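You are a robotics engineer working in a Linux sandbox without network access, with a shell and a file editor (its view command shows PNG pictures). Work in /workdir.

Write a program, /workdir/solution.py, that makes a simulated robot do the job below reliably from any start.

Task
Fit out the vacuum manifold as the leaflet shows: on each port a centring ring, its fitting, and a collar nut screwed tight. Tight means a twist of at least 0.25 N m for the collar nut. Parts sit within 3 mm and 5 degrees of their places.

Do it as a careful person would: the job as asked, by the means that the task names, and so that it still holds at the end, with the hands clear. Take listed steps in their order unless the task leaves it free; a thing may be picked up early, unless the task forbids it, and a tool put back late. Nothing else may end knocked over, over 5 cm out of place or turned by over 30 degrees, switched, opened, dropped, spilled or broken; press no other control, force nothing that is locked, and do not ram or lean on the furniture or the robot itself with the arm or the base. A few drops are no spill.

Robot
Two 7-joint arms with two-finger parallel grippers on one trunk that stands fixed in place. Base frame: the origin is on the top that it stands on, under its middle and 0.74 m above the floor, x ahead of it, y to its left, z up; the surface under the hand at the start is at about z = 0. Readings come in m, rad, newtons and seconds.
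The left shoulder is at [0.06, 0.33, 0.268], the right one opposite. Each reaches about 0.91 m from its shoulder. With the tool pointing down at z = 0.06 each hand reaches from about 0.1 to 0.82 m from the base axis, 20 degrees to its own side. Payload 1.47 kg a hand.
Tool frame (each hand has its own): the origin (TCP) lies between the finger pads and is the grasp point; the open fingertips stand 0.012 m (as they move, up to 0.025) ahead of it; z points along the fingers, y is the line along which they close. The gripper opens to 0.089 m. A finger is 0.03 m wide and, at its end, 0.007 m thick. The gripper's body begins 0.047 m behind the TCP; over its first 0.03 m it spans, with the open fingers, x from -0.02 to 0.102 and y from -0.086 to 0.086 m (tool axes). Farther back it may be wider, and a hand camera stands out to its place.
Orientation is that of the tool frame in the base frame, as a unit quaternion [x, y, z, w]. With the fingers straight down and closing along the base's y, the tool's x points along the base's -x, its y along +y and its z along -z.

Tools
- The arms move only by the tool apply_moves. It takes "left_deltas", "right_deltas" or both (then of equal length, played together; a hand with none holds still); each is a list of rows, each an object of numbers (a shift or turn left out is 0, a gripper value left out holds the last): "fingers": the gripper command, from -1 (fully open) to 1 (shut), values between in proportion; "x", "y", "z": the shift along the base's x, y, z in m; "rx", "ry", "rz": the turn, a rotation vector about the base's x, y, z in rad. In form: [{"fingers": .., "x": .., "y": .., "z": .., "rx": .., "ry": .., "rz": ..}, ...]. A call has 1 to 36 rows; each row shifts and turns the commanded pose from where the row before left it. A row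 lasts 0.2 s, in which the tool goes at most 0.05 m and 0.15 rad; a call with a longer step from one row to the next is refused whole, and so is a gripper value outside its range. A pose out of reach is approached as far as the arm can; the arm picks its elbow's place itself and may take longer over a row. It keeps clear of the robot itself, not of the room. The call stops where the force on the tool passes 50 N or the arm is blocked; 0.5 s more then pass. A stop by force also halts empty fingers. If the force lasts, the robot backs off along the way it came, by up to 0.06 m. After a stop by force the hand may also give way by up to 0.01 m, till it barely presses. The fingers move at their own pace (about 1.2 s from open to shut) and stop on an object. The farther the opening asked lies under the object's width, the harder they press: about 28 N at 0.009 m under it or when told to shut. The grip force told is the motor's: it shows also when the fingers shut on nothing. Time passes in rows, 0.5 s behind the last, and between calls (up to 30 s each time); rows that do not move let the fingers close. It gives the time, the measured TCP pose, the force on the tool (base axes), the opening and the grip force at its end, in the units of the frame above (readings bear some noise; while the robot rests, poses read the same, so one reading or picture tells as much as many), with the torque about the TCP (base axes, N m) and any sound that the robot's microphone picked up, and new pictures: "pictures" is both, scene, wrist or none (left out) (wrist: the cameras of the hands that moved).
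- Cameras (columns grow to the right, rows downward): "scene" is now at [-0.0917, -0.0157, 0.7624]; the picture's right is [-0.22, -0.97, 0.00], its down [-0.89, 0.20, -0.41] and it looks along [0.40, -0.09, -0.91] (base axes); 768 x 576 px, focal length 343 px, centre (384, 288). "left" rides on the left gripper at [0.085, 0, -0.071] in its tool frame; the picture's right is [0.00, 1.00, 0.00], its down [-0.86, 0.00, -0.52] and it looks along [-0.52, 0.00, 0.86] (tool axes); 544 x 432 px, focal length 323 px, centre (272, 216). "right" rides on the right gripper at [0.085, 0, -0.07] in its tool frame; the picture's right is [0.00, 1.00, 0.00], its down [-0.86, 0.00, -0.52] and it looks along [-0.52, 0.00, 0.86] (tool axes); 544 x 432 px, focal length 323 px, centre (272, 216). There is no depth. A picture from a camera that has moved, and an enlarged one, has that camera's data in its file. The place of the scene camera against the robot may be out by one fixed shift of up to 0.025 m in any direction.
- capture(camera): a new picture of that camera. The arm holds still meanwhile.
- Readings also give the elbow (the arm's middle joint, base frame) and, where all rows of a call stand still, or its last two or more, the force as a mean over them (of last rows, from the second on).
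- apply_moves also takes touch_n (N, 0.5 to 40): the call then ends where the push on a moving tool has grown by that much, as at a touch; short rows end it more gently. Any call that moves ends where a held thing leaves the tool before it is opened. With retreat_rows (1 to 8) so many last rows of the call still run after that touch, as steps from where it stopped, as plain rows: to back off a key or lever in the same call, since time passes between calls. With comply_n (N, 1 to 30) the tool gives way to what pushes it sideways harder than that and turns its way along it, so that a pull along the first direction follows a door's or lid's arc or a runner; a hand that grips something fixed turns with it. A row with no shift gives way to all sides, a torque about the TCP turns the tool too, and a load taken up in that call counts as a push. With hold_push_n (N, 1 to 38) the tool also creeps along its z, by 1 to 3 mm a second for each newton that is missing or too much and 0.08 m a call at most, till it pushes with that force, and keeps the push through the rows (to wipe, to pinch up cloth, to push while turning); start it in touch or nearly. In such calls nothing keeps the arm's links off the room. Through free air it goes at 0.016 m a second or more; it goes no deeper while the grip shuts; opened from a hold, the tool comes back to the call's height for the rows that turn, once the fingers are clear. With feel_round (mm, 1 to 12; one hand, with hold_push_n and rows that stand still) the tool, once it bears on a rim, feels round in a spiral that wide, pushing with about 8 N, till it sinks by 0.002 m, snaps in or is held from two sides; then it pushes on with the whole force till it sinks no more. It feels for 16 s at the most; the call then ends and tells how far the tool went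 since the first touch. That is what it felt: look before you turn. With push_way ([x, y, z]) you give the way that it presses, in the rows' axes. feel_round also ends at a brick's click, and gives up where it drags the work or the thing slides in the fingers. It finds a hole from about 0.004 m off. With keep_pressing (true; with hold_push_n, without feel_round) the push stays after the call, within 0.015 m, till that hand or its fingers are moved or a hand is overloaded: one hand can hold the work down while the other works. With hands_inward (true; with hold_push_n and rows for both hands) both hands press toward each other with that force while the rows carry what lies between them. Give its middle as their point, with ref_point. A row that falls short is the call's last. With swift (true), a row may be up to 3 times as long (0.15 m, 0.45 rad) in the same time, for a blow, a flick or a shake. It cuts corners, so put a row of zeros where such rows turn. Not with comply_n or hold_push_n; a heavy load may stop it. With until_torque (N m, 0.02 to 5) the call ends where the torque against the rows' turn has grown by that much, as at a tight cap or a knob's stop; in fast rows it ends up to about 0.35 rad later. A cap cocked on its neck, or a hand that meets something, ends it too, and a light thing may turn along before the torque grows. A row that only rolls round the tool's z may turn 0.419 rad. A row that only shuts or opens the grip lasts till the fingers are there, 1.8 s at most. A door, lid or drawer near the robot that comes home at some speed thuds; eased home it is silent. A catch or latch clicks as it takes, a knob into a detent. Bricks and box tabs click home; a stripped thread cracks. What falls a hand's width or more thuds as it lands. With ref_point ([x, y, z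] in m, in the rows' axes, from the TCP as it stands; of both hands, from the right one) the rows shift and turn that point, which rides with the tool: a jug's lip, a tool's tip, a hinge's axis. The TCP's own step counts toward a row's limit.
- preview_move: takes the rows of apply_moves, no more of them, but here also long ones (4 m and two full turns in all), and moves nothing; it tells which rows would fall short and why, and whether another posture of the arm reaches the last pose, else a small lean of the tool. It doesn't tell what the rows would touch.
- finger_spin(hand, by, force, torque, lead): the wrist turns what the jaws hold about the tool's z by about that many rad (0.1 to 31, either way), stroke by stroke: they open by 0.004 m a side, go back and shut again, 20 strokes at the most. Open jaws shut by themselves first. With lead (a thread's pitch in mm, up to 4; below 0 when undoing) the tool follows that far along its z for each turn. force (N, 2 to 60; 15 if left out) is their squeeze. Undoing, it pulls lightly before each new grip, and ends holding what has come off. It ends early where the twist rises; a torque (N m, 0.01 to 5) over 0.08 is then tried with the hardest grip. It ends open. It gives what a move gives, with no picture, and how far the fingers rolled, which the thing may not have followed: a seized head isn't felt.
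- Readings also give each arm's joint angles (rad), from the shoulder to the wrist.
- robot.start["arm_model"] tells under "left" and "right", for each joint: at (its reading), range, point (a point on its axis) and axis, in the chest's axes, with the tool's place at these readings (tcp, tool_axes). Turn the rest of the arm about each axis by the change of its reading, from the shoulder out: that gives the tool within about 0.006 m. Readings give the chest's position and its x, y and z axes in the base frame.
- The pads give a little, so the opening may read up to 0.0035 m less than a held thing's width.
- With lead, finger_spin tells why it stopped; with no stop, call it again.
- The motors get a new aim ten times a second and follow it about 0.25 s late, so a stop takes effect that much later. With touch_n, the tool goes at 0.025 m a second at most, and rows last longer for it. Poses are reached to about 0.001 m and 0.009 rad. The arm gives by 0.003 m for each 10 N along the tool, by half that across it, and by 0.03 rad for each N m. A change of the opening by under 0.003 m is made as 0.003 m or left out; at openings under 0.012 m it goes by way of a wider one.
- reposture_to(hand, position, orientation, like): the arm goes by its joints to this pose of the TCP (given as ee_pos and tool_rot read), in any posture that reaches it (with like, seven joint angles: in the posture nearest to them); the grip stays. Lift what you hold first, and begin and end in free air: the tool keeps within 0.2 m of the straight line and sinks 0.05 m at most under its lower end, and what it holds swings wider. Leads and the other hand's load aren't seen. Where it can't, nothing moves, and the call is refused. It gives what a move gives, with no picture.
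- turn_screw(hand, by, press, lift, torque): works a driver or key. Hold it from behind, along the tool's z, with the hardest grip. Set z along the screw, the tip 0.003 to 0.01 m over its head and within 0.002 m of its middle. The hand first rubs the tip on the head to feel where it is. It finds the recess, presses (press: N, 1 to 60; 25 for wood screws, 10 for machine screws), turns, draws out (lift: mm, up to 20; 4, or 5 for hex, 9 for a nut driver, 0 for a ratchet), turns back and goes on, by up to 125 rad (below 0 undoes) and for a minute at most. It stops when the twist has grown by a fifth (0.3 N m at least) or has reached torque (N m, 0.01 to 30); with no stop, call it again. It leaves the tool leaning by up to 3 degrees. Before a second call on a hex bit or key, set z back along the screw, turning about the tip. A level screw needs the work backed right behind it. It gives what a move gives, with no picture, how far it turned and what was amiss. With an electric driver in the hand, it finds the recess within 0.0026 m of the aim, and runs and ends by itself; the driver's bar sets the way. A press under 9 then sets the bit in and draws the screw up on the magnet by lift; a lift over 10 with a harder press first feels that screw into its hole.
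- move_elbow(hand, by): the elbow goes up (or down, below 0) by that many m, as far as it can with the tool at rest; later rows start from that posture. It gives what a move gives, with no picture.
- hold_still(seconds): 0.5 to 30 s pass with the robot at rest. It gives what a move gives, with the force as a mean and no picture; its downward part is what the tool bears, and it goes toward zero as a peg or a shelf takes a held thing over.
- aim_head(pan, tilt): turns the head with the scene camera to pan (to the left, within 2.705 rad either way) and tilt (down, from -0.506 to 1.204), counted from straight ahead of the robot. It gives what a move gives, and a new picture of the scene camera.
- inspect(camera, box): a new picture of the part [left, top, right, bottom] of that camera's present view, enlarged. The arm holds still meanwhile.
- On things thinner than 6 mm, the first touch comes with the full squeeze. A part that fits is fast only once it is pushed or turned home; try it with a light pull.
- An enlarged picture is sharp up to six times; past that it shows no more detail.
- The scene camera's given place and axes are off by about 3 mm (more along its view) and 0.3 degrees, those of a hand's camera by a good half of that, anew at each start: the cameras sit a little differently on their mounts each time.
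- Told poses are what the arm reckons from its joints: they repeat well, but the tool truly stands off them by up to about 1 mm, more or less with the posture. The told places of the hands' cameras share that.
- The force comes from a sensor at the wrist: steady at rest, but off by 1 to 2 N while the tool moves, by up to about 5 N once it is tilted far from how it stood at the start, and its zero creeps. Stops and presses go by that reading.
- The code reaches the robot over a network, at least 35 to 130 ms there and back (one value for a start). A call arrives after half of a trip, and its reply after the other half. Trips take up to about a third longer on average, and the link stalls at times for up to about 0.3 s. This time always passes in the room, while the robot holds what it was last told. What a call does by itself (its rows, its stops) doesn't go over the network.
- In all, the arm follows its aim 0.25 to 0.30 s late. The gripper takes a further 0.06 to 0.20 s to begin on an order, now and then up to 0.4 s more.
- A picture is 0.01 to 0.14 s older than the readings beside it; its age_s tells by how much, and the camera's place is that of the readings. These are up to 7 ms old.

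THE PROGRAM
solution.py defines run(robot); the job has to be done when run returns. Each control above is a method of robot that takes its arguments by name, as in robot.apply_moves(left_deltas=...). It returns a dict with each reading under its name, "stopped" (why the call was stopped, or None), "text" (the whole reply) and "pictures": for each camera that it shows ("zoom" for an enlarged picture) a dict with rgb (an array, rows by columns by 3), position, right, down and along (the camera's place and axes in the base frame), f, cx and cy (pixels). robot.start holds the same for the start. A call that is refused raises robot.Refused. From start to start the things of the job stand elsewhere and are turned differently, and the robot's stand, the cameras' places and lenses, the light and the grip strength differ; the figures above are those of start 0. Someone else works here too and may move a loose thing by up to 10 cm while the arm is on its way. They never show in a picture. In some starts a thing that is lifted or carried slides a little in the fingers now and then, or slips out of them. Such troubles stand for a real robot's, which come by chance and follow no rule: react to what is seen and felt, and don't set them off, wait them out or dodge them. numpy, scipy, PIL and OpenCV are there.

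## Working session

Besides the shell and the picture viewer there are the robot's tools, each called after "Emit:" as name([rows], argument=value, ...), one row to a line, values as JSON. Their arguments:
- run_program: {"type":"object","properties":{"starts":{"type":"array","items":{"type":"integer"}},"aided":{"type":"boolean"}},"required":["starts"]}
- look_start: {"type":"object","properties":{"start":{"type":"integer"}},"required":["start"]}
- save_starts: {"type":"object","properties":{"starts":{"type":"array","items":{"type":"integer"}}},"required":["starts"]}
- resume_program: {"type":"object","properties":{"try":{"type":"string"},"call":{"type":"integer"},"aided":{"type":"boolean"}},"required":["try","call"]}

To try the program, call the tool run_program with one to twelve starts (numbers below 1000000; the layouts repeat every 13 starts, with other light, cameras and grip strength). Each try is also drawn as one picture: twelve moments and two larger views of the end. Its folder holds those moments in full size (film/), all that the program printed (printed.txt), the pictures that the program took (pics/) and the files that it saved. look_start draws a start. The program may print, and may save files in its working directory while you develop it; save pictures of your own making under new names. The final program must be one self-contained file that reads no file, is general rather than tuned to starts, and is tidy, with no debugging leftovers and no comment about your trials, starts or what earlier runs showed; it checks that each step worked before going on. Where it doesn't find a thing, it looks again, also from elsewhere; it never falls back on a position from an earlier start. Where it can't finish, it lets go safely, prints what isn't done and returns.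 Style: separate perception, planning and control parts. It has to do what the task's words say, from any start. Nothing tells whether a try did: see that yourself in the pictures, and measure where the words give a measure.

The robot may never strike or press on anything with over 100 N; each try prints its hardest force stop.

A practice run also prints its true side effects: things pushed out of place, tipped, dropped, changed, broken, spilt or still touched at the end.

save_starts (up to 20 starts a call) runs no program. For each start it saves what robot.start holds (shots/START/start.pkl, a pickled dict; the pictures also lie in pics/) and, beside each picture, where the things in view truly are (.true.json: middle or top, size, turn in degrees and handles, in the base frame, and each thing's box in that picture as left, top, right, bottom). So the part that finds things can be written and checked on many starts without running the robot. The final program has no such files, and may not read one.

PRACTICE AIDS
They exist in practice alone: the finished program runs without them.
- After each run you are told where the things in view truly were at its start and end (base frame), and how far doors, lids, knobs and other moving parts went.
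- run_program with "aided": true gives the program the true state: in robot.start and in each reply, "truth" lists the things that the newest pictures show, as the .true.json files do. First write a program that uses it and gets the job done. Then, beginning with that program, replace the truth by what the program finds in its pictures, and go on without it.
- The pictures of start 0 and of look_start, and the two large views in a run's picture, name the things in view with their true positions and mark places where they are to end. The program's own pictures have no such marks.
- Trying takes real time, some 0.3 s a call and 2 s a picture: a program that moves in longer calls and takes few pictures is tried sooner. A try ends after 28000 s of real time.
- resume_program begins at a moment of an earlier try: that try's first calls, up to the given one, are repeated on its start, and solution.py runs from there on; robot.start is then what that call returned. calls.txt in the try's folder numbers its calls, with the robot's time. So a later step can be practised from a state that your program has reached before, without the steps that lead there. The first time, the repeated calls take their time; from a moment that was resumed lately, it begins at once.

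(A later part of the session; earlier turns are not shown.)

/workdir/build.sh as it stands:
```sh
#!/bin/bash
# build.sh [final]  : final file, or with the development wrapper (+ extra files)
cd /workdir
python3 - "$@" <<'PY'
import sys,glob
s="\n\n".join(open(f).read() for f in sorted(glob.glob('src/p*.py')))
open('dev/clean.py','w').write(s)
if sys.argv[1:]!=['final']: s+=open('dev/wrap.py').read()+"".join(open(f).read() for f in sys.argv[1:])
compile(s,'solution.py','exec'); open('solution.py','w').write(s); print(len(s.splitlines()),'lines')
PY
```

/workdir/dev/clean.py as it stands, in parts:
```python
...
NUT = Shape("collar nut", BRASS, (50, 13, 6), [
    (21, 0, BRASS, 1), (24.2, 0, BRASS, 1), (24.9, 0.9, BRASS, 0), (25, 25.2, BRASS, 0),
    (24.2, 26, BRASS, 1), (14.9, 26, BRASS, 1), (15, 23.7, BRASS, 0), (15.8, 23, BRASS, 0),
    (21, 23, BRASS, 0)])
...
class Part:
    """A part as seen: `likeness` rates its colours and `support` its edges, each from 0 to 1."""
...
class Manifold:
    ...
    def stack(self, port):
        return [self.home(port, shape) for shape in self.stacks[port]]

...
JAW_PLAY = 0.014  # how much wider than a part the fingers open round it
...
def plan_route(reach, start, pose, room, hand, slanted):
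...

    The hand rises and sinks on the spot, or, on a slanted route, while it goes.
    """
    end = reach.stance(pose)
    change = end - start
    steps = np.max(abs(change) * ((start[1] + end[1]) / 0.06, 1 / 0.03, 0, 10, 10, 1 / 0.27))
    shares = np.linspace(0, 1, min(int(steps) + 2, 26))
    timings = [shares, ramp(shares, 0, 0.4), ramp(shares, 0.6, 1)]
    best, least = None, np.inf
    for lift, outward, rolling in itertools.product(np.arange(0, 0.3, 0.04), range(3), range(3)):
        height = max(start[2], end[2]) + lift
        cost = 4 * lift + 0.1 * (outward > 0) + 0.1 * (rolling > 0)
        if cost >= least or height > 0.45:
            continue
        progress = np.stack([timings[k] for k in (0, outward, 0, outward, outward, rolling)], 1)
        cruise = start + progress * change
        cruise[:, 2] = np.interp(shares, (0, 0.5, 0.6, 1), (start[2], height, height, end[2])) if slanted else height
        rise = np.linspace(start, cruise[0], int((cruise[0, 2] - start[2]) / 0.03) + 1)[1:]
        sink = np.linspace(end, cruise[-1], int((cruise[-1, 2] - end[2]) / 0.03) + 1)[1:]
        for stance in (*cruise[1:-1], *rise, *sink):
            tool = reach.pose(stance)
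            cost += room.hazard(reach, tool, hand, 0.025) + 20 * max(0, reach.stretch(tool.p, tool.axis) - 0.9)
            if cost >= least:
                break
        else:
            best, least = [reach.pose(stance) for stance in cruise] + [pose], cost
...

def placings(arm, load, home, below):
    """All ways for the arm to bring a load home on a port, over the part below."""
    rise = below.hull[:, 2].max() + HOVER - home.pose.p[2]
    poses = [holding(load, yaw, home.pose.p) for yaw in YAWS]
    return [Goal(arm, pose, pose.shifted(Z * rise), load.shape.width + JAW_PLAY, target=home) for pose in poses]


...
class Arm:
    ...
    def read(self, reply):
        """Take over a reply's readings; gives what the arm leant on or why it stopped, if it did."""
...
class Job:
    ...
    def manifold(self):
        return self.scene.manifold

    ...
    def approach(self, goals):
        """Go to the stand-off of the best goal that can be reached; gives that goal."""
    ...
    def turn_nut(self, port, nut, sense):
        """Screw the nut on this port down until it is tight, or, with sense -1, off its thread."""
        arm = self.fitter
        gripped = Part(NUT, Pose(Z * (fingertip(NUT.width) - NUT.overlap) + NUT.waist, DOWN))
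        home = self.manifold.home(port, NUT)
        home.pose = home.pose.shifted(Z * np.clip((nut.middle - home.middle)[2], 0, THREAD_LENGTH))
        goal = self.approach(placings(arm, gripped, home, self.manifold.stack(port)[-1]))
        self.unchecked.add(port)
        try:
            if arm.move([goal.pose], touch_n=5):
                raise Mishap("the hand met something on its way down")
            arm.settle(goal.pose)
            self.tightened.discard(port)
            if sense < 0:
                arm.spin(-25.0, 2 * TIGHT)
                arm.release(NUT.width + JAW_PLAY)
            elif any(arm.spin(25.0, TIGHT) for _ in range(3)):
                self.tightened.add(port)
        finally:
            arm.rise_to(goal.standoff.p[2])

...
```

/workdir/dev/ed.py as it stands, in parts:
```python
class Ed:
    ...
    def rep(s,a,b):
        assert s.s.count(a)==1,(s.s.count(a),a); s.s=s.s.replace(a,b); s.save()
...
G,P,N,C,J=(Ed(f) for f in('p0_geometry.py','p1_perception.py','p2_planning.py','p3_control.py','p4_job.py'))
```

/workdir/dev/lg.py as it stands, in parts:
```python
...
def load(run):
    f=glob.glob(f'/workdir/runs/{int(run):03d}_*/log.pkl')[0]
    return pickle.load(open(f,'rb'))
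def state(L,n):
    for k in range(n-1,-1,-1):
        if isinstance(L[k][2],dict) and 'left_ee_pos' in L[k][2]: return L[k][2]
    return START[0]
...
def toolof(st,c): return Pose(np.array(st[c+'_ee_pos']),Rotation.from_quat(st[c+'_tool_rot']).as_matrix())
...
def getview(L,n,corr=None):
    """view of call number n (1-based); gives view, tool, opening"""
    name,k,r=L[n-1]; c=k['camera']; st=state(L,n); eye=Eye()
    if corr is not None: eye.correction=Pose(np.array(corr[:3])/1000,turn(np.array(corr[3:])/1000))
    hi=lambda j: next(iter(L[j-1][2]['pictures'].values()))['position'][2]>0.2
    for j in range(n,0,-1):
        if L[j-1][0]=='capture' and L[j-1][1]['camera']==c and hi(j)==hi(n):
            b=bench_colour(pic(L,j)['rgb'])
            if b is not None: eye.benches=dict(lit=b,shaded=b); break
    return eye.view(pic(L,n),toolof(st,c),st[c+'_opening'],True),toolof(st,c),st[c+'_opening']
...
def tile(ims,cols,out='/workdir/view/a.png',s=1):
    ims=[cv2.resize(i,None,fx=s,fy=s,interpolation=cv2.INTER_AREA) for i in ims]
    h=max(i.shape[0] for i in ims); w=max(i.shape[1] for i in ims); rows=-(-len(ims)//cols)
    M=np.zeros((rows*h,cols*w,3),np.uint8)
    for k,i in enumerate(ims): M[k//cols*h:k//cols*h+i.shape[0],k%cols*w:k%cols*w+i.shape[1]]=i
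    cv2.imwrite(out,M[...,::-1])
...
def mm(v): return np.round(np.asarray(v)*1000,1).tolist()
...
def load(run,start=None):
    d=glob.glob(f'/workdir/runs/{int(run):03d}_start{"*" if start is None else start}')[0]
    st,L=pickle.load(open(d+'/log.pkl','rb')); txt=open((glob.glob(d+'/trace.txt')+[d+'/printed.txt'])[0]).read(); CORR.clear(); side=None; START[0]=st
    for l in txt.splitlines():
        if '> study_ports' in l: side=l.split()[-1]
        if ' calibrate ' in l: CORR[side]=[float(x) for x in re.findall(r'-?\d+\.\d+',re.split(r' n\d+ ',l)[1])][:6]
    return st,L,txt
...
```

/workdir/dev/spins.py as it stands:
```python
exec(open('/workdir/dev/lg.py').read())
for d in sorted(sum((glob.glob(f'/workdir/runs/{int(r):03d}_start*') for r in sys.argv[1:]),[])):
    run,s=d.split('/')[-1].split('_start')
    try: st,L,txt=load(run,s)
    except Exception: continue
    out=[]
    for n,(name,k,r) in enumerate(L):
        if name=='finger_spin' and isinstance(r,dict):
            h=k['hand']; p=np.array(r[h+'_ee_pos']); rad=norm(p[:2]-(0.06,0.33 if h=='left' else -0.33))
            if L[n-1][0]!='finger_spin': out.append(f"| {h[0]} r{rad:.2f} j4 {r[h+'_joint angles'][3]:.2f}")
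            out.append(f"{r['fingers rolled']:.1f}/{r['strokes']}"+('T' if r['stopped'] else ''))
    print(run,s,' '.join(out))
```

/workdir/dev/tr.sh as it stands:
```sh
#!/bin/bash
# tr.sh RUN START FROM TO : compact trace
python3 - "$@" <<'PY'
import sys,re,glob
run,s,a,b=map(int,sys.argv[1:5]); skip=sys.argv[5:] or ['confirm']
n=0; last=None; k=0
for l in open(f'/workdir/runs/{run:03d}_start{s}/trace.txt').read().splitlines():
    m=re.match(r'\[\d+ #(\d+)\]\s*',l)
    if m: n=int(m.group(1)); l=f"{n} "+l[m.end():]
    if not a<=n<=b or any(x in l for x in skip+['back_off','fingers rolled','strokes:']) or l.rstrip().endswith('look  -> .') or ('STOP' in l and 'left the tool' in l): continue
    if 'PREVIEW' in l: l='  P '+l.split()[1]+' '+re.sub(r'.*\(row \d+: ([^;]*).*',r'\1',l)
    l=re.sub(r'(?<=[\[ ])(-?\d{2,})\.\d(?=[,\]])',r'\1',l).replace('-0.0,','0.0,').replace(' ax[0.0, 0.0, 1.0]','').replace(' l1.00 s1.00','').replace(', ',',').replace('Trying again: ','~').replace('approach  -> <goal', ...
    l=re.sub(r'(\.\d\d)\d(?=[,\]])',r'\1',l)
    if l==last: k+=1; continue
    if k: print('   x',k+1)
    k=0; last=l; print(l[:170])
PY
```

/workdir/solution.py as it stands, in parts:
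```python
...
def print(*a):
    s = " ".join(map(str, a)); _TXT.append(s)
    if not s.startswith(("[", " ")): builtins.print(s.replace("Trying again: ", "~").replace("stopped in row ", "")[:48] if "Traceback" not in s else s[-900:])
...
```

```bash
cd /workdir && cat > /tmp/e.py <<'E'
exec(open('/workdir/dev/ed.py').read())
N.rep("""    best, least = None, np.inf
    for lift, outward, rolling in itertools.product(np.arange(0, 0.3, 0.04), range(3), range(3)):
        height = max(start[2], end[2]) + lift
""","""    low, high = sorted((start[2], end[2]))
    slope = np.interp(shares, (0, 0.5, 0.6, 1), (start[2], high, high, end[2]))
    best, least = None, np.inf
    for lift, outward, rolling in itertools.product(np.arange(0, 0.3, 0.04), range(3), range(3)):
        height = (low if slanted else high) + lift
""")
N.rep("""        cruise[:, 2] = np.interp(shares, (0, 0.5, 0.6, 1), (start[2], height, height, end[2])) if slanted else height
""","""        cruise[:, 2] = np.maximum(slope, height)
""")
N.rep("def placings(arm, load, home, below):","def placings(arm, load, home, below, cost=0.0):")
N.rep("load.shape.width + JAW_PLAY, target=home) for pose in poses]","load.shape.width + JAW_PLAY, cost, home) for pose in poses]")
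J.rep("""        arm = self.fitter
        gripped = Part(NUT,""","""        gripped = Part(NUT,""")
J.rep("""        goal = self.approach(placings(arm, gripped, home, self.manifold.stack(port)[-1]))
        self.unchecked.add(port)
        try:""","""        goal = self.approach(goal for arm in self.fitters for goal in placings(
            arm, gripped, home, self.manifold.stack(port)[-1], 0.15 * (arm is not self.arm)))
        arm = goal.arm
        self.unchecked.add(port)
        try:""")
E
python3 /tmp/e.py && bash build.sh && cat dev/ed.py && grep -n "slanted" src/*.py && bash dev/tr.sh 30 53 0 400 | grep -B4 -A12 "~stopped"
```

```text
1899 lines
class Ed:
    def __init__(s,f): s.f='/workdir/src/'+f; s.s=open(s.f).read()
    def rep(s,a,b):
        assert s.s.count(a)==1,(s.s.count(a),a); s.s=s.s.replace(a,b); s.save()
    def between(s,a,b,new):
        assert s.s.count(a)==1,(s.s.count(a),a); i=s.s.index(a); j=s.s.index(b,i+1) if b else len(s.s); s.s=s.s[:i]+new+s.s[j:]; s.save()
    def save(s): open(s.f,'w').write(s.s)
G,P,N,C,J=(Ed(f) for f in('p0_geometry.py','p1_perception.py','p2_planning.py','p3_control.py','p4_job.py'))
src/p2_planning.py:147:def plan_route(reach, start, pose, room, hand, slanted):
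src/p2_planning.py:150:    The hand rises and sinks on the spot, or, on a slanted route, while it goes.
src/p2_planning.py:161:        height = (low if slanted else high) + lift
src/p4_job.py:93:        routes = filter(None, (plan_route(arm.reach, arm.stance, pose, room, hand, slanted) for slanted in (False, True)))
185 look  -> . -nozzle
190 grip right <nut [391,-366,0.0] l0.99 s0.91> -> True tcp[391,-366,29] F[-0.2,-0.2,0.7] op0.0501 sq27.9 held<nut [391,-366,0.2] ax[-0.00,0.00,1.0]>
191 > put_on 0
193 heard: thud
~stopped in row 9 (right hand): the held thing left the tool.
195 find_held <pose [304,-329,179]> <nut [-0.2,0.0,29] ax[-0.00,0.0,-1.0]> 0.0000 -> <nut [1.1,0.2,28] ax[-0.15,0.0,-0.98] l1.00 s0.40> 
195 > lose <nut [303,-329,150] ax[0.0,-0.00,1.0]>
197 look  -> . +<nut [360,-334,-0.0] l0.91 s0.89> -nut
199 go right [259,-317,210] st[0.06,0.2,0.21,0.0,0.0,0.99] c0.00> 
200 uppermost 0 -> <plug [259,-317,83] ax[0.00,0.00,1.0] l0.91 s0.99> home[259,-317]
202 go right [259,-407,210] st[-0.37,0.21,0.21,0.0,0.0,0.99] c0.00> 
203 uppermost 1 -> <sensor [260,-407,82] ax[0.00,0.00,1.0] l0.86 s0.97> home[259,-407]
205 go right [259,-497,210] st[-0.7,0.26,0.21,0.0,0.0,0.99] c0.00> 
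206 uppermost 2 -> <nozzle [260,-498,82] ax[0.00,-0.00,1.0] l0.97 s0.89> home[259,-497]
206 > pick_up [<nut [363,-514,-0.0] l0.97 s0.91>,<nut [117,-591,0.0] l0.93 s0.81>,<nut [360,-334,-0.0] l0.91 s0.89>]
209 go right [360,-334,29] st[-0.01,0.3,0.03,0.0,0.0,0.89] c0.06> 
215 grip right <nut [360,-334,-0.0] l0.91 s0.89> -> True tcp[359,-334,30] F[0.1,-0.1,0.7] op0.0501 sq28.0 held<nut [360,-334,0.2] ax[-0.00,-0.00,1.0]>
```

```bash
cd /workdir && bash build.sh final && cp solution.py dev/final_v2.py && python3 - <<'E'
import ast,re,collections
s=open('/workdir/solution.py').read(); t=ast.parse(s)
names=[]
for n in ast.walk(t):
    if isinstance(n,(ast.FunctionDef,ast.ClassDef)): names.append(n.name)
    if isinstance(n,ast.Name) and isinstance(n.ctx,ast.Store): names.append(n.id)
    if isinstance(n,ast.Attribute) and isinstance(n.ctx,ast.Store): names.append(n.attr)
    if isinstance(n,ast.alias): names.append(n.asname or n.name)
print('once only:',[n for n in set(names) if len(re.findall(r'\b'+n+r'\b',s))<2])
for f in ast.walk(t):
    if isinstance(f,ast.FunctionDef):
        st={n.id for n in ast.walk(f) if isinstance(n,ast.Name) and isinstance(n.ctx,ast.Store)}|{a.arg for a in f.args.args}
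        ld={n.id for n in ast.walk(f) if isinstance(n,ast.Name) and isinstance(n.ctx,ast.Load)}
        if st-ld-{'_','self'}: print(f.name,st-ld-{'_','self'})
print(collections.Counter(min(len(l),140)//10*10 for l in s.splitlines() if len(l)>=110))
print([w for w in ('truth','open(','pickle','trial','start 0','debug') if w in s])
E
```

```text
1830 lines
once only: ['run', '__matmul__']
Counter({110: 42, 120: 12, 130: 3})
[]
```

Emit:
run_program(starts=[103,104,105,106,107,108,110])

```text
start 103: the program ran to its end; ended at 735 s after 283 calls; force stops 0; side effects: none; picture: runs/031_start103/film.png
truly, at the start (base frame, m): centring ring middle [0.442, -0.124, 0.007], turned 45.0 degrees; vent plug middle [0.145, -0.173, 0.024], turned -38.0 degrees; centring ring middle [0.367, -0.146, 0.007], turned 59.0 degrees; vacuum sensor middle [0.216, -0.223, 0.026], turned -79.0 degrees; centring ring middle [0.13, -0.061, 0.007], turned -97.0 degrees; hose nozzle middle [0.325, -0.322, 0.024], turned 44.0 degrees; collar nut middle [0.372, -0.584, 0.013], turned -154.0 degrees; collar nut middle [0.085, -0.571, 0.013], turned 155.0 degrees; collar nut middle [0.195, -0.419, 0.013], turned -56.0 degrees; thermometer pocket middle [0.138, -0.769, 0.05], turned -90.0 degrees; stem thermometer middle [0.2, -0.769, 0.049], turned -90.0 degrees; hand nut middle [0.26, 0.126, 0.084], turned -90.0 degrees; stirrer gland middle [0.262, -0.769, 0.077], turned -90.0 degrees; scrap tray middle [0.29, -0.013, 0.018], turned -90.0 degrees; pump cover middle [0.26, 0.172, 0.077], turned -90.0 degrees; bearing plate middle [0.26, 0.172, 0.061], turned -90.0 degrees
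truly, at the end (base frame, m): centring ring middle [0.26, -0.408, 0.079], turned -5.0 degrees; vent plug middle [0.26, -0.318, 0.106], turned -98.0 degrees; centring ring middle [0.26, -0.318, 0.079], turned 39.0 degrees; vacuum sensor middle [0.26, -0.408, 0.108], turned -139.0 degrees; hose nozzle middle [0.26, -0.498, 0.106], turned -18.0 degrees; collar nut middle [0.26, -0.408, 0.08], turned -144.0 degrees; collar nut middle [0.26, -0.498, 0.08], turned -169.0 degrees; collar nut middle [0.26, -0.318, 0.08], turned 50.0 degrees; stirrer gland middle [0.262, -0.769, 0.077], turned -90.0 degrees; hand nut middle [0.26, 0.218, 0.084], turned -90.0 degrees
The manifold is fitted out.

start 104: the program ran to its end; ended at 871 s after 328 calls; force stops 0; side effects: none; picture: runs/031_start104/film.png
truly, at the start (base frame, m): centring ring middle [0.143, -0.063, 0.007], turned -12.0 degrees; vent plug middle [0.516, 0.184, 0.024], turned 163.0 degrees; centring ring middle [0.189, 0.172, 0.007], turned 82.0 degrees; vacuum sensor middle [0.384, -0.065, 0.026], turned -140.0 degrees; centring ring middle [0.261, 0.108, 0.007], turned 3.0 degrees; hose nozzle middle [0.129, 0.017, 0.024], turned -1.0 degrees; collar nut middle [0.322, -0.283, 0.013], turned -104.0 degrees; collar nut middle [0.155, -0.183, 0.013], turned 109.0 degrees; collar nut middle [0.374, -0.162, 0.013], turned 107.0 degrees; stirrer gland middle [0.262, -0.469, 0.077], turned -90.0 degrees; leaflet middle [0.558, -0.095, 0.133], turned -90.0 degrees; paddle stirrer middle [0.475, -0.565, 0.09], turned -90.0 degrees; stem thermometer middle [0.2, -0.469, 0.049], turned -90.0 degrees; gland cap middle [0.3, -0.58, 0.007], turned -90.0 degrees; scrap tray middle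 [0.29, 0.287, 0.018], turned -90.0 degrees
truly, at the end (base frame, m): vent plug middle [0.26, -0.017, 0.106], turned 122.0 degrees; vacuum sensor middle [0.26, -0.107, 0.108], turned -151.0 degrees; hose nozzle middle [0.26, -0.197, 0.106], turned 9.0 degrees; collar nut middle [0.26, -0.018, 0.08], turned 173.0 degrees; collar nut middle [0.26, -0.198, 0.08], turned -145.0 degrees; collar nut middle [0.26, -0.108, 0.08], turned 97.0 degrees; hand nut middle [0.26, 0.518, 0.084], turned -90.0 degrees; stirrer gland middle [0.262, -0.469, 0.077], turned -90.0 degrees; stem thermometer middle [0.2, -0.469, 0.049], turned -90.0 degrees; pump cover middle [0.26, 0.472, 0.077], turned -90.0 degrees; hand nut middle [0.26, 0.426, 0.084], turned -90.0 degrees; bearing plate middle [0.26, 0.472, 0.061], turned -90.0 degrees; wear plate middle [0.26, 0.472, 0.052], turned -90.0 degrees; thermometer pocket middle [0.138, -0.469, 0.05], turned -90.0 degrees; glass kettle middle [0.303, -0.725, 0.07], turned -90.0 degrees; gland cap middle [0.3, -0.58, 0.007], turned -90.0 degrees
Trying again: the centring ring is no longer where it was.
Trying again: the hand met something on its way down.
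The manifold is fitted out.

start 105: the program ran to its end; ended at 693 s after 266 calls; force stops 0; side effects: none; picture: runs/031_start105/film.png
truly, at the start (base frame, m): centring ring middle [0.262, -0.199, 0.007], turned 146.0 degrees; vent plug middle [0.18, -0.326, 0.024], turned -93.0 degrees; centring ring middle [0.129, -0.118, 0.007], turned 113.0 degrees; vacuum sensor middle [0.435, -0.096, 0.026], turned 166.0 degrees; centring ring middle [0.367, -0.276, 0.007], turned -28.0 degrees; hose nozzle middle [0.136, -0.487, 0.024], turned 136.0 degrees; collar nut middle [0.363, -0.515, 0.013], turned -55.0 degrees; collar nut middle [0.118, -0.588, 0.013], turned 42.0 degrees; collar nut middle [0.392, -0.367, 0.013], turned 76.0 degrees; stem thermometer middle [0.2, -0.769, 0.049], turned -90.0 degrees; stirrer gland middle [0.262, -0.769, 0.077], turned -90.0 degrees; thermometer pocket middle [0.138, -0.769, 0.05], turned -90.0 degrees; scrap tray middle [0.29, -0.013, 0.018], turned -90.0 degrees; hand nut middle [0.26, 0.126, 0.084], turned -90.0 degrees; head plate middle [0.152, -0.895, 0.022], turned 90.0 degrees; leaflet middle [0.539, 0.172, 0.133], turned -90.0 degrees
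truly, at the end (base frame, m): vent plug middle [0.26, -0.318, 0.106], turned -34.0 degrees; vacuum sensor middle [0.26, -0.408, 0.108], turned 116.0 degrees; centring ring middle [0.261, -0.318, 0.079], turned -27.0 degrees; hose nozzle middle [0.261, -0.498, 0.106], turned 153.0 degrees; collar nut middle [0.26, -0.408, 0.08], turned -54.0 degrees; collar nut middle [0.26, -0.318, 0.08], turned 162.0 degrees; collar nut middle [0.26, -0.498, 0.08], turned 62.0 degrees; hand nut middle [0.26, 0.218, 0.084], turned -90.0 degrees
The manifold is fitted out.

start 106: the program ran to its end; ended at 709 s after 299 calls; force stops 0; side effects: none; picture: runs/031_start106/film.png
truly, at the start (base frame, m): centring ring middle [0.159, -0.016, 0.007], turned 81.0 degrees; vent plug middle [0.358, -0.2, 0.024], turned -53.0 degrees; centring ring middle [0.388, -0.073, 0.007], turned 118.0 degrees; vacuum sensor middle [0.378, 0.12, 0.026], turned 99.0 degrees; centring ring middle [0.22, 0.058, 0.007], turned 129.0 degrees; hose nozzle middle [0.299, 0.087, 0.024], turned -24.0 degrees; collar nut middle [0.333, -0.286, 0.013], turned -121.0 degrees; collar nut middle [0.397, -0.404, 0.013], turned -168.0 degrees; collar nut middle [0.146, -0.154, 0.013], turned 77.0 degrees; glass kettle middle [0.303, -0.775, 0.07], turned -90.0 degrees; stem thermometer middle [0.2, -0.519, 0.049], turned -90.0 degrees; stirrer gland middle [0.262, -0.519, 0.077], turned -90.0 degrees; thermometer pocket middle [0.138, -0.519, 0.05], turned -90.0 degrees; head plate middle [0.152, -0.645, 0.022], turned 90.0 degrees; gland cap middle [0.3, -0.63, 0.007], turned -90.0 degrees; leaflet middle [0.572, -0.138, 0.133], turned -97.0 degrees
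truly, at the end (base frame, m): vent plug middle [0.261, -0.067, 0.106], turned -53.0 degrees; vacuum sensor middle [0.26, -0.158, 0.108], turned 89.0 degrees; hose nozzle middle [0.26, -0.248, 0.106], turned -64.0 degrees; collar nut middle [0.26, -0.068, 0.08], turned -62.0 degrees; collar nut middle [0.26, -0.158, 0.08], turned -147.0 degrees; collar nut middle [0.26, -0.248, 0.08], turned 36.0 degrees; stirrer gland middle [0.262, -0.519, 0.077], turned -90.0 degrees; stem thermometer middle [0.2, -0.519, 0.049], turned -90.0 degrees; hand nut middle [0.26, 0.468, 0.084], turned -90.0 degrees; thermometer pocket middle [0.138, -0.519, 0.05], turned -90.0 degrees; pump cover middle [0.26, 0.422, 0.077], turned -90.0 degrees; bearing plate middle [0.26, 0.422, 0.061], turned -90.0 degrees; hand nut middle [0.26, 0.376, 0.084], turned -90.0 degrees; wear plate middle [0.26, 0.422, 0.052], turned -90.0 degrees; gland cap middle [0.3, -0.63, 0.007], turned -90.0 degrees; head plate middle [0.152, -0.645, 0.022], turned 90.0 degrees
Trying again: stopped in row 15 (right hand): the held thing left the tool; the commanded pose is now the measured one.
The manifold is fitted out.

start 107: the program ran to its end; ended at 759 s after 308 calls; force stops 0; side effects: none; picture: runs/031_start107/film.png
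truly, at the start (base frame, m): centring ring middle [0.372, -0.077, 0.007], turned 23.0 degrees; vent plug middle [0.172, -0.062, 0.024], turned -84.0 degrees; centring ring middle [0.451, 0.202, 0.007], turned 164.0 degrees; vacuum sensor middle [0.135, 0.168, 0.026], turned -121.0 degrees; centring ring middle [0.156, -0.164, 0.007], turned 140.0 degrees; hose nozzle middle [0.226, 0.068, 0.024], turned -5.0 degrees; collar nut middle [0.337, 0.097, 0.013], turned 81.0 degrees; collar nut middle [0.36, -0.25, 0.013], turned 128.0 degrees; collar nut middle [0.377, -0.165, 0.013], turned -161.0 degrees; leaflet middle [0.588, -0.131, 0.133], turned -87.0 degrees; stirrer gland middle [0.262, -0.469, 0.077], turned -90.0 degrees; scrap tray middle [0.29, 0.287, 0.018], turned -90.0 degrees; stem thermometer middle [0.2, -0.469, 0.049], turned -90.0 degrees; paddle stirrer middle [0.475, -0.565, 0.09], turned -90.0 degrees; hand nut middle [0.26, 0.426, 0.084], turned -90.0 degrees
truly, at the end (base frame, m): centring ring middle [0.26, -0.018, 0.079], turned 52.0 degrees; vent plug middle [0.26, -0.017, 0.106], turned -75.0 degrees; vacuum sensor middle [0.261, -0.108, 0.108], turned -155.0 degrees; hose nozzle middle [0.26, -0.198, 0.106], turned -36.0 degrees; collar nut middle [0.26, -0.108, 0.08], turned 37.0 degrees; collar nut middle [0.26, -0.198, 0.08], turned 100.0 degrees; collar nut middle [0.26, -0.018, 0.08], turned -164.0 degrees; hand nut middle [0.26, 0.518, 0.084], turned -90.0 degrees; stirrer gland middle [0.262, -0.469, 0.077], turned -90.0 degrees; stem thermometer middle [0.2, -0.469, 0.049], turned -90.0 degrees; pump cover middle [0.26, 0.472, 0.077], turned -90.0 degrees; hand nut middle [0.26, 0.426, 0.084], turned -90.0 degrees; bearing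 plate middle [0.26, 0.472, 0.061], turned -90.0 degrees; thermometer pocket middle [0.138, -0.469, 0.05], turned -90.0 degrees; glass kettle middle [0.303, -0.725, 0.07], turned -90.0 degrees; gland cap middle [0.3, -0.58, 0.007], turned -90.0 degrees
Trying again: the centring ring is no longer where it was.
Trying again: stopped in row 4 (right hand): the held thing left the tool; the commanded pose is now the measured one.
The manifold is fitted out.

start 108: the program ran to its end; ended at 853 s after 289 calls; force stops 0; side effects: none; picture: runs/031_start108/film.png
truly, at the start (base frame, m): centring ring middle [0.398, -0.183, 0.007], turned 98.0 degrees; vent plug middle [0.341, -0.266, 0.024], turned 108.0 degrees; centring ring middle [0.252, 0.099, 0.007], turned 147.0 degrees; vacuum sensor middle [0.338, -0.159, 0.026], turned -3.0 degrees; centring ring middle [0.115, 0.009, 0.007], turned -57.0 degrees; hose nozzle middle [0.461, 0.171, 0.024], turned 117.0 degrees; collar nut middle [0.192, -0.082, 0.013], turned 148.0 degrees; collar nut middle [0.399, -0.05, 0.013], turned -45.0 degrees; paddle stirrer middle [0.475, -0.565, 0.09], turned -90.0 degrees; leaflet middle [0.567, -0.138, 0.133], turned -89.0 degrees; glass kettle middle [0.303, -0.725, 0.07], turned -90.0 degrees; leaflet middle [0.624, -0.725, 0.133], turned -90.0 degrees
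truly, at the end (base frame, m): vent plug middle [0.26, -0.018, 0.106], turned 108.0 degrees; vacuum sensor middle [0.26, -0.108, 0.108], turned -13.0 degrees; hose nozzle middle [0.26, -0.198, 0.106], turned 68.0 degrees; collar nut middle [0.26, -0.198, 0.08], turned 129.0 degrees; collar nut middle [0.26, -0.108, 0.08], turned 173.0 degrees; collar nut middle [0.26, -0.018, 0.08], turned -32.0 degrees; hand nut middle [0.26, 0.518, 0.084], turned -90.0 degrees; stirrer gland middle [0.262, -0.469, 0.077], turned -90.0 degrees; stem thermometer middle [0.2, -0.469, 0.049], turned -90.0 degrees; pump cover middle [0.26, 0.472, 0.077], turned -90.0 degrees; hand nut middle [0.26, 0.426, 0.084], turned -90.0 degrees; bearing plate middle [0.26, 0.472, 0.061], turned -90.0 degrees; wear plate middle [0.26, 0.472, 0.052], turned -90.0 degrees; thermometer pocket middle [0.138, -0.469, 0.05], turned -90.0 degrees; glass kettle middle [0.303, -0.725, 0.07], turned -90.0 degrees; gland cap middle [0.3, -0.58, 0.007], turned -90.0 degrees
The manifold is fitted out.

start 110: the program ran to its end; ended at 916 s after 320 calls; force stops 0; side effects: none; picture: runs/031_start110/film.png
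truly, at the start (base frame, m): centring ring middle [0.06, -0.08, 0.007], turned 71.0 degrees; vent plug middle [0.35, 0.132, 0.024], turned -2.0 degrees; centring ring middle [0.265, 0.029, 0.007], turned -91.0 degrees; vacuum sensor middle [0.313, -0.046, 0.026], turned 47.0 degrees; centring ring middle [0.095, 0.119, 0.007], turned -166.0 degrees; hose nozzle middle [0.079, -0.157, 0.024], turned -97.0 degrees; collar nut middle [0.326, -0.343, 0.013], turned 173.0 degrees; collar nut middle [0.362, -0.182, 0.013], turned -43.0 degrees; leaflet middle [0.535, -0.194, 0.133], turned -93.0 degrees; paddle stirrer middle [0.425, -0.615, 0.09], turned -90.0 degrees; scrap tray middle [0.24, 0.237, 0.018], turned -90.0 degrees; leaflet middle [0.489, 0.422, 0.133], turned -90.0 degrees
truly, at the end (base frame, m): centring ring middle [0.211, -0.247, 0.079], turned -161.0 degrees; vent plug middle [0.21, -0.068, 0.106], turned -1.0 degrees; vacuum sensor middle [0.21, -0.159, 0.108], turned 45.0 degrees; hose nozzle middle [0.211, -0.248, 0.106], turned -146.0 degrees; collar nut middle [0.21, -0.068, 0.08], turned -126.0 degrees; collar nut middle [0.21, -0.248, 0.08], turned 98.0 degrees; collar nut middle [0.21, -0.158, 0.08], turned -94.0 degrees; stirrer gland middle [0.212, -0.519, 0.077], turned -90.0 degrees; hand nut middle [0.21, 0.468, 0.084], turned -90.0 degrees; stem thermometer middle [0.15, -0.519, 0.049], turned -90.0 degrees; pump cover middle [0.21, 0.422, 0.077], turned -90.0 degrees; thermometer pocket middle [0.088, -0.519, 0.05], turned -90.0 degrees; paddle stirrer middle [0.425, -0.615, 0.09], turned -90.0 degrees; gland cap middle [0.25, -0.63, 0.007], turned -90.0 degrees; glass kettle middle [0.253, -0.775, 0.07], turned -90.0 degrees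; head plate middle [0.102, -0.645, 0.022], turned 90.0 degrees
Trying again: the right arm fell short of its goal.
The manifold is fitted out.
```

```bash
cd /workdir && ls runs/031_start110 && ls runs/031_start110/film | head -20 && sed -n 1,6p runs/031_start110/calls.txt | cut -c1-200 && grep -n "finger_spin" runs/031_start110/calls.txt | cut -c1-200; grep -c . runs/031_start104/calls.txt; cat runs/031_start104/printed.txt; ls runs/031_start104/pics | head -150 | tr '\n' ' '
```

```text
calls.txt
film
film.png
pics
printed.txt
solution.py
00_0s.png
01_25s.png
02_58s.png
03_88s.png
04_116s.png
05_149s.png
06_209s.png
07_264s.png
08_328s.png
09_460s.png
10_740s.png
11_916s.png
1 0.2 s capture
2 1.2 s capture
3 2.0 s inspect
4 2.3 s inspect
5 3.2 s preview_move
6 8.9 s apply_moves
241:241 459.5 s finger_spin
242:242 500.0 s finger_spin
268:268 626.7 s finger_spin
300:300 739.7 s finger_spin
301:301 801.6 s finger_spin
302:302 865.1 s finger_spin
315:315 907.3 s finger_spin
328
Trying again: the centring ring is no longer where it was.
Trying again: the hand met something on its way down.
The manifold is fitted out.
000_left.json 000_left.png 000_right.json 000_right.png 000_scene.json 000_scene.png 001_left.json 001_left.png 002_zoom.json 002_zoom.png 003_zoom.json 003_zoom.png 004_zoom.json 004_zoom.png 005_right.json 005_right.png 012_right.json 012_right.png 013_zoom.json 013_zoom.png 015_zoom.json 015_zoom.png 016_zoom.json 016_zoom.png 017_zoom.json 017_zoom.png 020_right.json 020_right.png 024_right.json 024_right.png 029_right.json 029_right.png 032_right.json 032_right.png 034_zoom.json 034_zoom.png 035_zoom.json 035_zoom.png 044_left.json 044_left.png 047_left.json 047_left.png 052_left.json 052_left.png 057_left.json 057_left.png 061_left.json 061_left.png 065_left.json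 065_left.png 072_zoom.json 072_zoom.png 078_zoom.json 078_zoom.png 087_right.json 087_right.png 090_right.json 090_right.png 099_zoom.json 099_zoom.png 105_zoom.json 105_zoom.png 109_right.json 109_right.png 113_right.json 113_right.png 115_right.json 115_right.png 116_zoom.json 116_zoom.png 159_right.json 159_right.png 162_right.json 162_right.png 174_right.json 174_right.png 177_right.json 177_right.png 181_right.json 181_right.png 187_zoom.json 187_zoom.png 196_zoom.json 196_zoom.png 205_left.json 205_left.png 209_left.json 209_left.png 213_left.json 213_left.png 216_left.json 216_left.png 223_zoom.json 223_zoom.png 229_zoom.json 229_zoom.png 233_left.json 233_left.png 237_left.json 237_left.png 243_zoom.json 243_zoom.png 253_zoom.json 253_zoom.png 256_left.json 256_left.png 259_left.json 259_left.png 266_zoom.json 266_zoom.png 277_zoom.json 277_zoom.png 280_left.json 280_left.png 283_left.json 283_left.png 290_zoom.json 290_zoom.png 296_zoom.json 296_zoom.png 306_zoom.json 306_zoom.png 309_left.json 309_left.png 312_left.json 312_left.png 319_zoom.json 319_zoom.png 325_zoom.json 325_zoom.png 339_zoom.json 339_zoom.png 345_left.json 345_left.png 349_left.json 349_left.png 356_zoom.json 356_zoom.png 362_zoom.json 362_zoom.png 370_zoom.json 370_zoom.png 
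```

View /workdir/runs/031_start104/film.png

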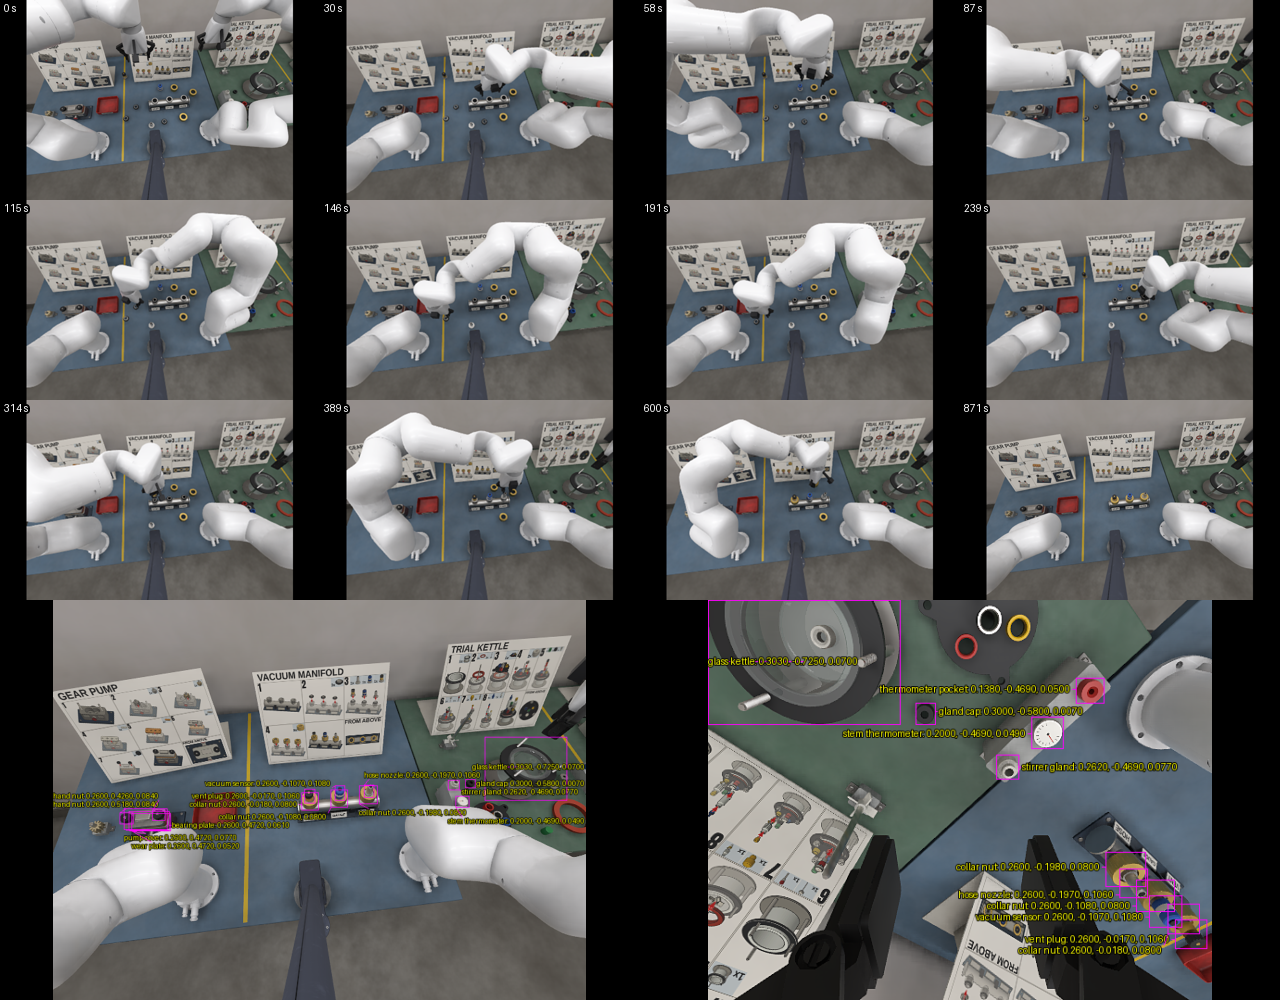

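```bash
cd /workdir && python3 - <<'E'
exec(open('/workdir/dev/lg.py').read())
ims=[]
for n in ('109_right','113_right','115_right','116_zoom','159_right','162_right','174_right','177_right','181_right'):
    im=cv2.imread(f'/workdir/runs/031_start104/pics/{n}.png')[...,::-1].copy(); im=(255*(im/255.)**.7).astype(np.uint8)
    j=json.load(open(f'/workdir/runs/031_start104/pics/{n}.json')); cv2.putText(im,n+str(np.round(j['position'],3)),(2,18),0,0.6,(255,255,0)); ims.append(im)
tile(ims,3,s=0.7)
E
sed -n 88,165p runs/031_start104/calls.txt | awk '{printf "%s:%s:%s  ",$1,$2,substr($4,1,7)}'; echo; sed -n 270,320p runs/031_start110/calls.txt | awk '{printf "%s:%s:%s  ",$1,$2,substr($4,1,7)}'
```

```text
88:142.8:preview  89:145.8:apply_m  90:145.8:capture  91:147.4:apply_m  92:150.8:apply_m  93:150.8:capture  94:152.5:apply_m  95:152.6:capture  96:153.7:inspect  97:158.1:move_el  98:158.2:preview  99:158.4:preview  100:159.8:preview  101:161.1:preview  102:162.5:preview  103:163.9:preview  104:165.5:preview  105:166.9:preview  106:167.2:preview  107:167.3:preview  108:167.6:preview  109:167.8:preview  110:169.6:preview  111:170.9:preview  112:172.4:preview  113:173.4:preview  114:174.8:preview  115:176.1:preview  116:176.7:preview  117:176.8:preview  118:177.2:preview  119:177.2:preview  120:178.5:preview  121:179.8:preview  122:180.8:preview  123:181.8:preview  124:182.9:preview  125:184.1:preview  126:186.0:preview  127:187.2:preview  128:188.7:preview  129:190.2:preview  130:190.5:preview  131:190.8:preview  132:191.4:preview  133:195.2:apply_m  134:195.3:capture  135:196.8:apply_m  136:200.6:apply_m  137:200.6:capture  138:201.9:apply_m  139:203.0:hold_st  140:204.6:apply_m  141:205.5:preview  142:207.5:apply_m  143:210.5:apply_m  144:212.3:apply_m  145:213.5:apply_m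  146:215.2:apply_m  147:215.2:capture  148:218.4:preview  149:220.7:apply_m  150:220.7:capture  151:222.3:apply_m  152:225.7:apply_m  153:225.8:capture  154:227.4:apply_m  155:228.5:hold_st  156:230.1:apply_m  157:230.8:preview  158:236.4:apply_m  159:236.4:inspect  160:239.3:apply_m  161:240.3:apply_m  162:241.3:apply_m  163:242.4:apply_m  164:244.8:apply_m  165:246.0:apply_m  
270:628.8:inspect  271:631.8:move_el  272:632.5:preview  273:637.9:apply_m  274:638.2:capture  275:639.9:apply_m  276:643.8:apply_m  277:643.9:capture  278:645.9:apply_m  279:647.0:hold_st  280:648.5:apply_m  281:649.9:move_el  282:650.3:preview  283:654.0:apply_m  284:654.1:inspect  285:656.9:apply_m  286:660.0:apply_m  287:661.9:apply_m  288:663.1:apply_m  289:665.2:apply_m  290:665.3:inspect  291:667.3:move_el  292:667.4:preview  293:668.9:apply_m  294:674.1:apply_m  295:675.1:apply_m  296:676.2:apply_m  297:677.2:apply_m  298:678.3:apply_m  299:679.4:apply_m  300:739.7:finger_  301:801.6:finger_  302:865.1:finger_  303:866.6:apply_m  304:866.7:capture  305:867.6:inspect  306:869.3:preview  307:877.6:apply_m  308:883.0:apply_m  309:884.0:apply_m  310:885.1:apply_m  311:886.1:apply_m  312:887.2:apply_m  313:888.2:apply_m  314:889.3:apply_m  315:907.3:finger_  316:909.3:apply_m  317:909.4:inspect  318:911.4:move_el  319:911.8:preview  320:916.3:apply_m  
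```

View /workdir/view/a.png

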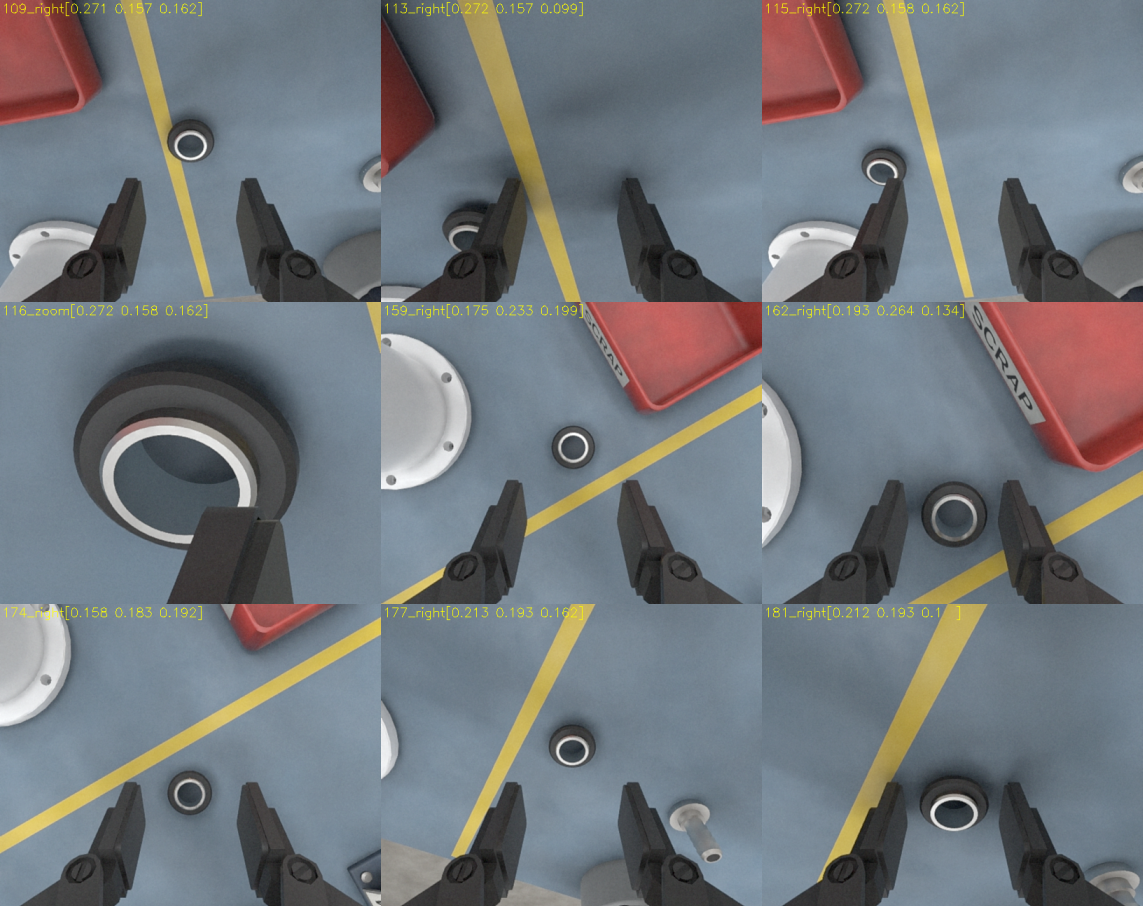

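```bash
cd /workdir && python3 dev/spins.py $(seq 1 22) 2>&1 | grep -E "r0\.1[0-9]|r0\.(59|6[0-9])"; ls -d runs/*_start{6,19,32,45}; cat > /tmp/a.py <<'E'
exec(open('/workdir/dev/lg.py').read())
for run,s in ((30,45),(30,51),(30,50)):
    st,L,txt=load(run,s)
    for n,(name,k,r) in enumerate(L):
        if name=='finger_spin':
            h=k['hand']; b=state(L,n); t=toolof(r,h)
            print(s,n+1,h,round(r['time_s']-b['time_s']),'j7',b[h+'_joint angles'][6],'->',r[h+'_joint angles'][6],'j4',b[h+'_joint angles'][3],r[h+'_joint angles'][3],r['fingers rolled'],r['strokes'],mm(t.p),np.round(t.axis,3))
E
python3 /tmp/a.py
```

```text
012 6 | l r0.43 j4 2.38 17.3/7 2.4/3T | r r0.23 j4 3.00 16.8/6 2.2/3T | l r0.60 j4 1.64 15.9/6 3.6/4T
015 19 | l r0.43 j4 2.39 17.4/7 2.0/3T | r r0.23 j4 3.00 18.7/7 0.5/2T | r r0.17 j4 3.16 3.1/9T 5.3/7 5.3/8 | r r0.17 j4 3.16 4.9/8 0.9/2T
015 28 | r r0.33 j4 2.69 19.2/8T | r r0.26 j4 2.89 19.2/7 4.2/5T | l r0.61 j4 1.57 19.0/8T
runs/011_start6
runs/012_start6
runs/015_start19
runs/025_start32
runs/027_start32
runs/029_start32
runs/030_start45
45 243 right 69 j7 0.026 -> 2.981 j4 2.796 2.777 19.024 7 [210.0, -68.5, 96.0] [ 0.002  0.011 -1.   ]
45 244 right 38 j7 2.981 -> 0.295 j4 2.777 2.805 3.176 4 [210.7, -67.6, 96.6] [ 0.007  0.004 -1.   ]
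45 271 right 80 j7 -1.663 -> 1.358 j4 3.03 3.014 20.054 8 [210.2, -157.8, 95.3] [-0.004 -0.    -1.   ]
45 317 right 60 j7 0.679 -> 3.063 j4 3.115 3.161 3.054 9 [210.6, -247.7, 105.8] [-0.014 -0.004 -1.   ]
45 318 right 62 j7 3.063 -> 2.971 j4 3.161 3.161 5.568 8 [209.5, -247.5, 106.0] [-0.018  0.005 -1.   ]
45 319 right 61 j7 2.971 -> 3.026 j4 3.161 3.161 4.555 8 [209.9, -248.4, 105.6] [-0.011 -0.001 -1.   ]
45 333 right 69 j7 2.749 -> 2.972 j4 3.159 3.161 5.899 9 [210.2, -247.7, 97.3] [ 0.005 -0.004 -1.   ]
45 334 right 23 j7 2.972 -> 0.22 j4 3.161 3.121 0.017 2 [210.6, -247.7, 97.0] [ 0.003  0.004 -1.   ]
51 225 right 68 j7 -2.19 -> 0.147 j4 3.112 3.112 18.151 7 [259.7, -317.8, 96.7] [-0.006  0.001 -1.   ]
51 226 right 40 j7 0.147 -> -2.745 j4 3.112 3.084 2.74 5 [260.4, -317.9, 96.3] [-0.004 -0.004 -1.   ]
51 254 right 80 j7 -1.696 -> 0.684 j4 3.07 3.074 18.605 8 [260.0, -407.3, 95.5] [-0.002  0.011 -1.   ]
51 278 right 69 j7 0.901 -> 3.065 j4 2.93 2.906 18.326 7 [260.4, -498.4, 98.2] [ 0.004 -0.    -1.   ]
51 279 right 24 j7 3.065 -> 0.827 j4 2.906 2.934 0.454 2 [260.1, -498.4, 98.1] [ 0.001 -0.001 -1.   ]
50 213 left 67 j7 0.171 -> -2.616 j4 2.47 2.477 18.5 7 [260.5, -17.7, 95.9] [ 0.003 -0.003 -1.   ]
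50 214 left 24 j7 -2.616 -> -0.047 j4 2.477 2.48 0.419 2 [260.3, -17.8, 95.3] [ 0.006 -0.006 -1.   ]
50 255 right 67 j7 1.393 -> 3.004 j4 2.801 2.794 17.628 7 [260.4, -107.4, 95.7] [-0.     0.016 -1.   ]
50 256 right 26 j7 3.004 -> 2.253 j4 2.794 2.806 1.972 3 [260.1, -107.7, 95.5] [ 0.     0.016 -1.   ]
50 299 left 76 j7 2.25 -> -0.274 j4 1.81 1.794 18.902 8 [260.4, -198.2, 96.8] [ 0.001  0.008 -1.   ]
```

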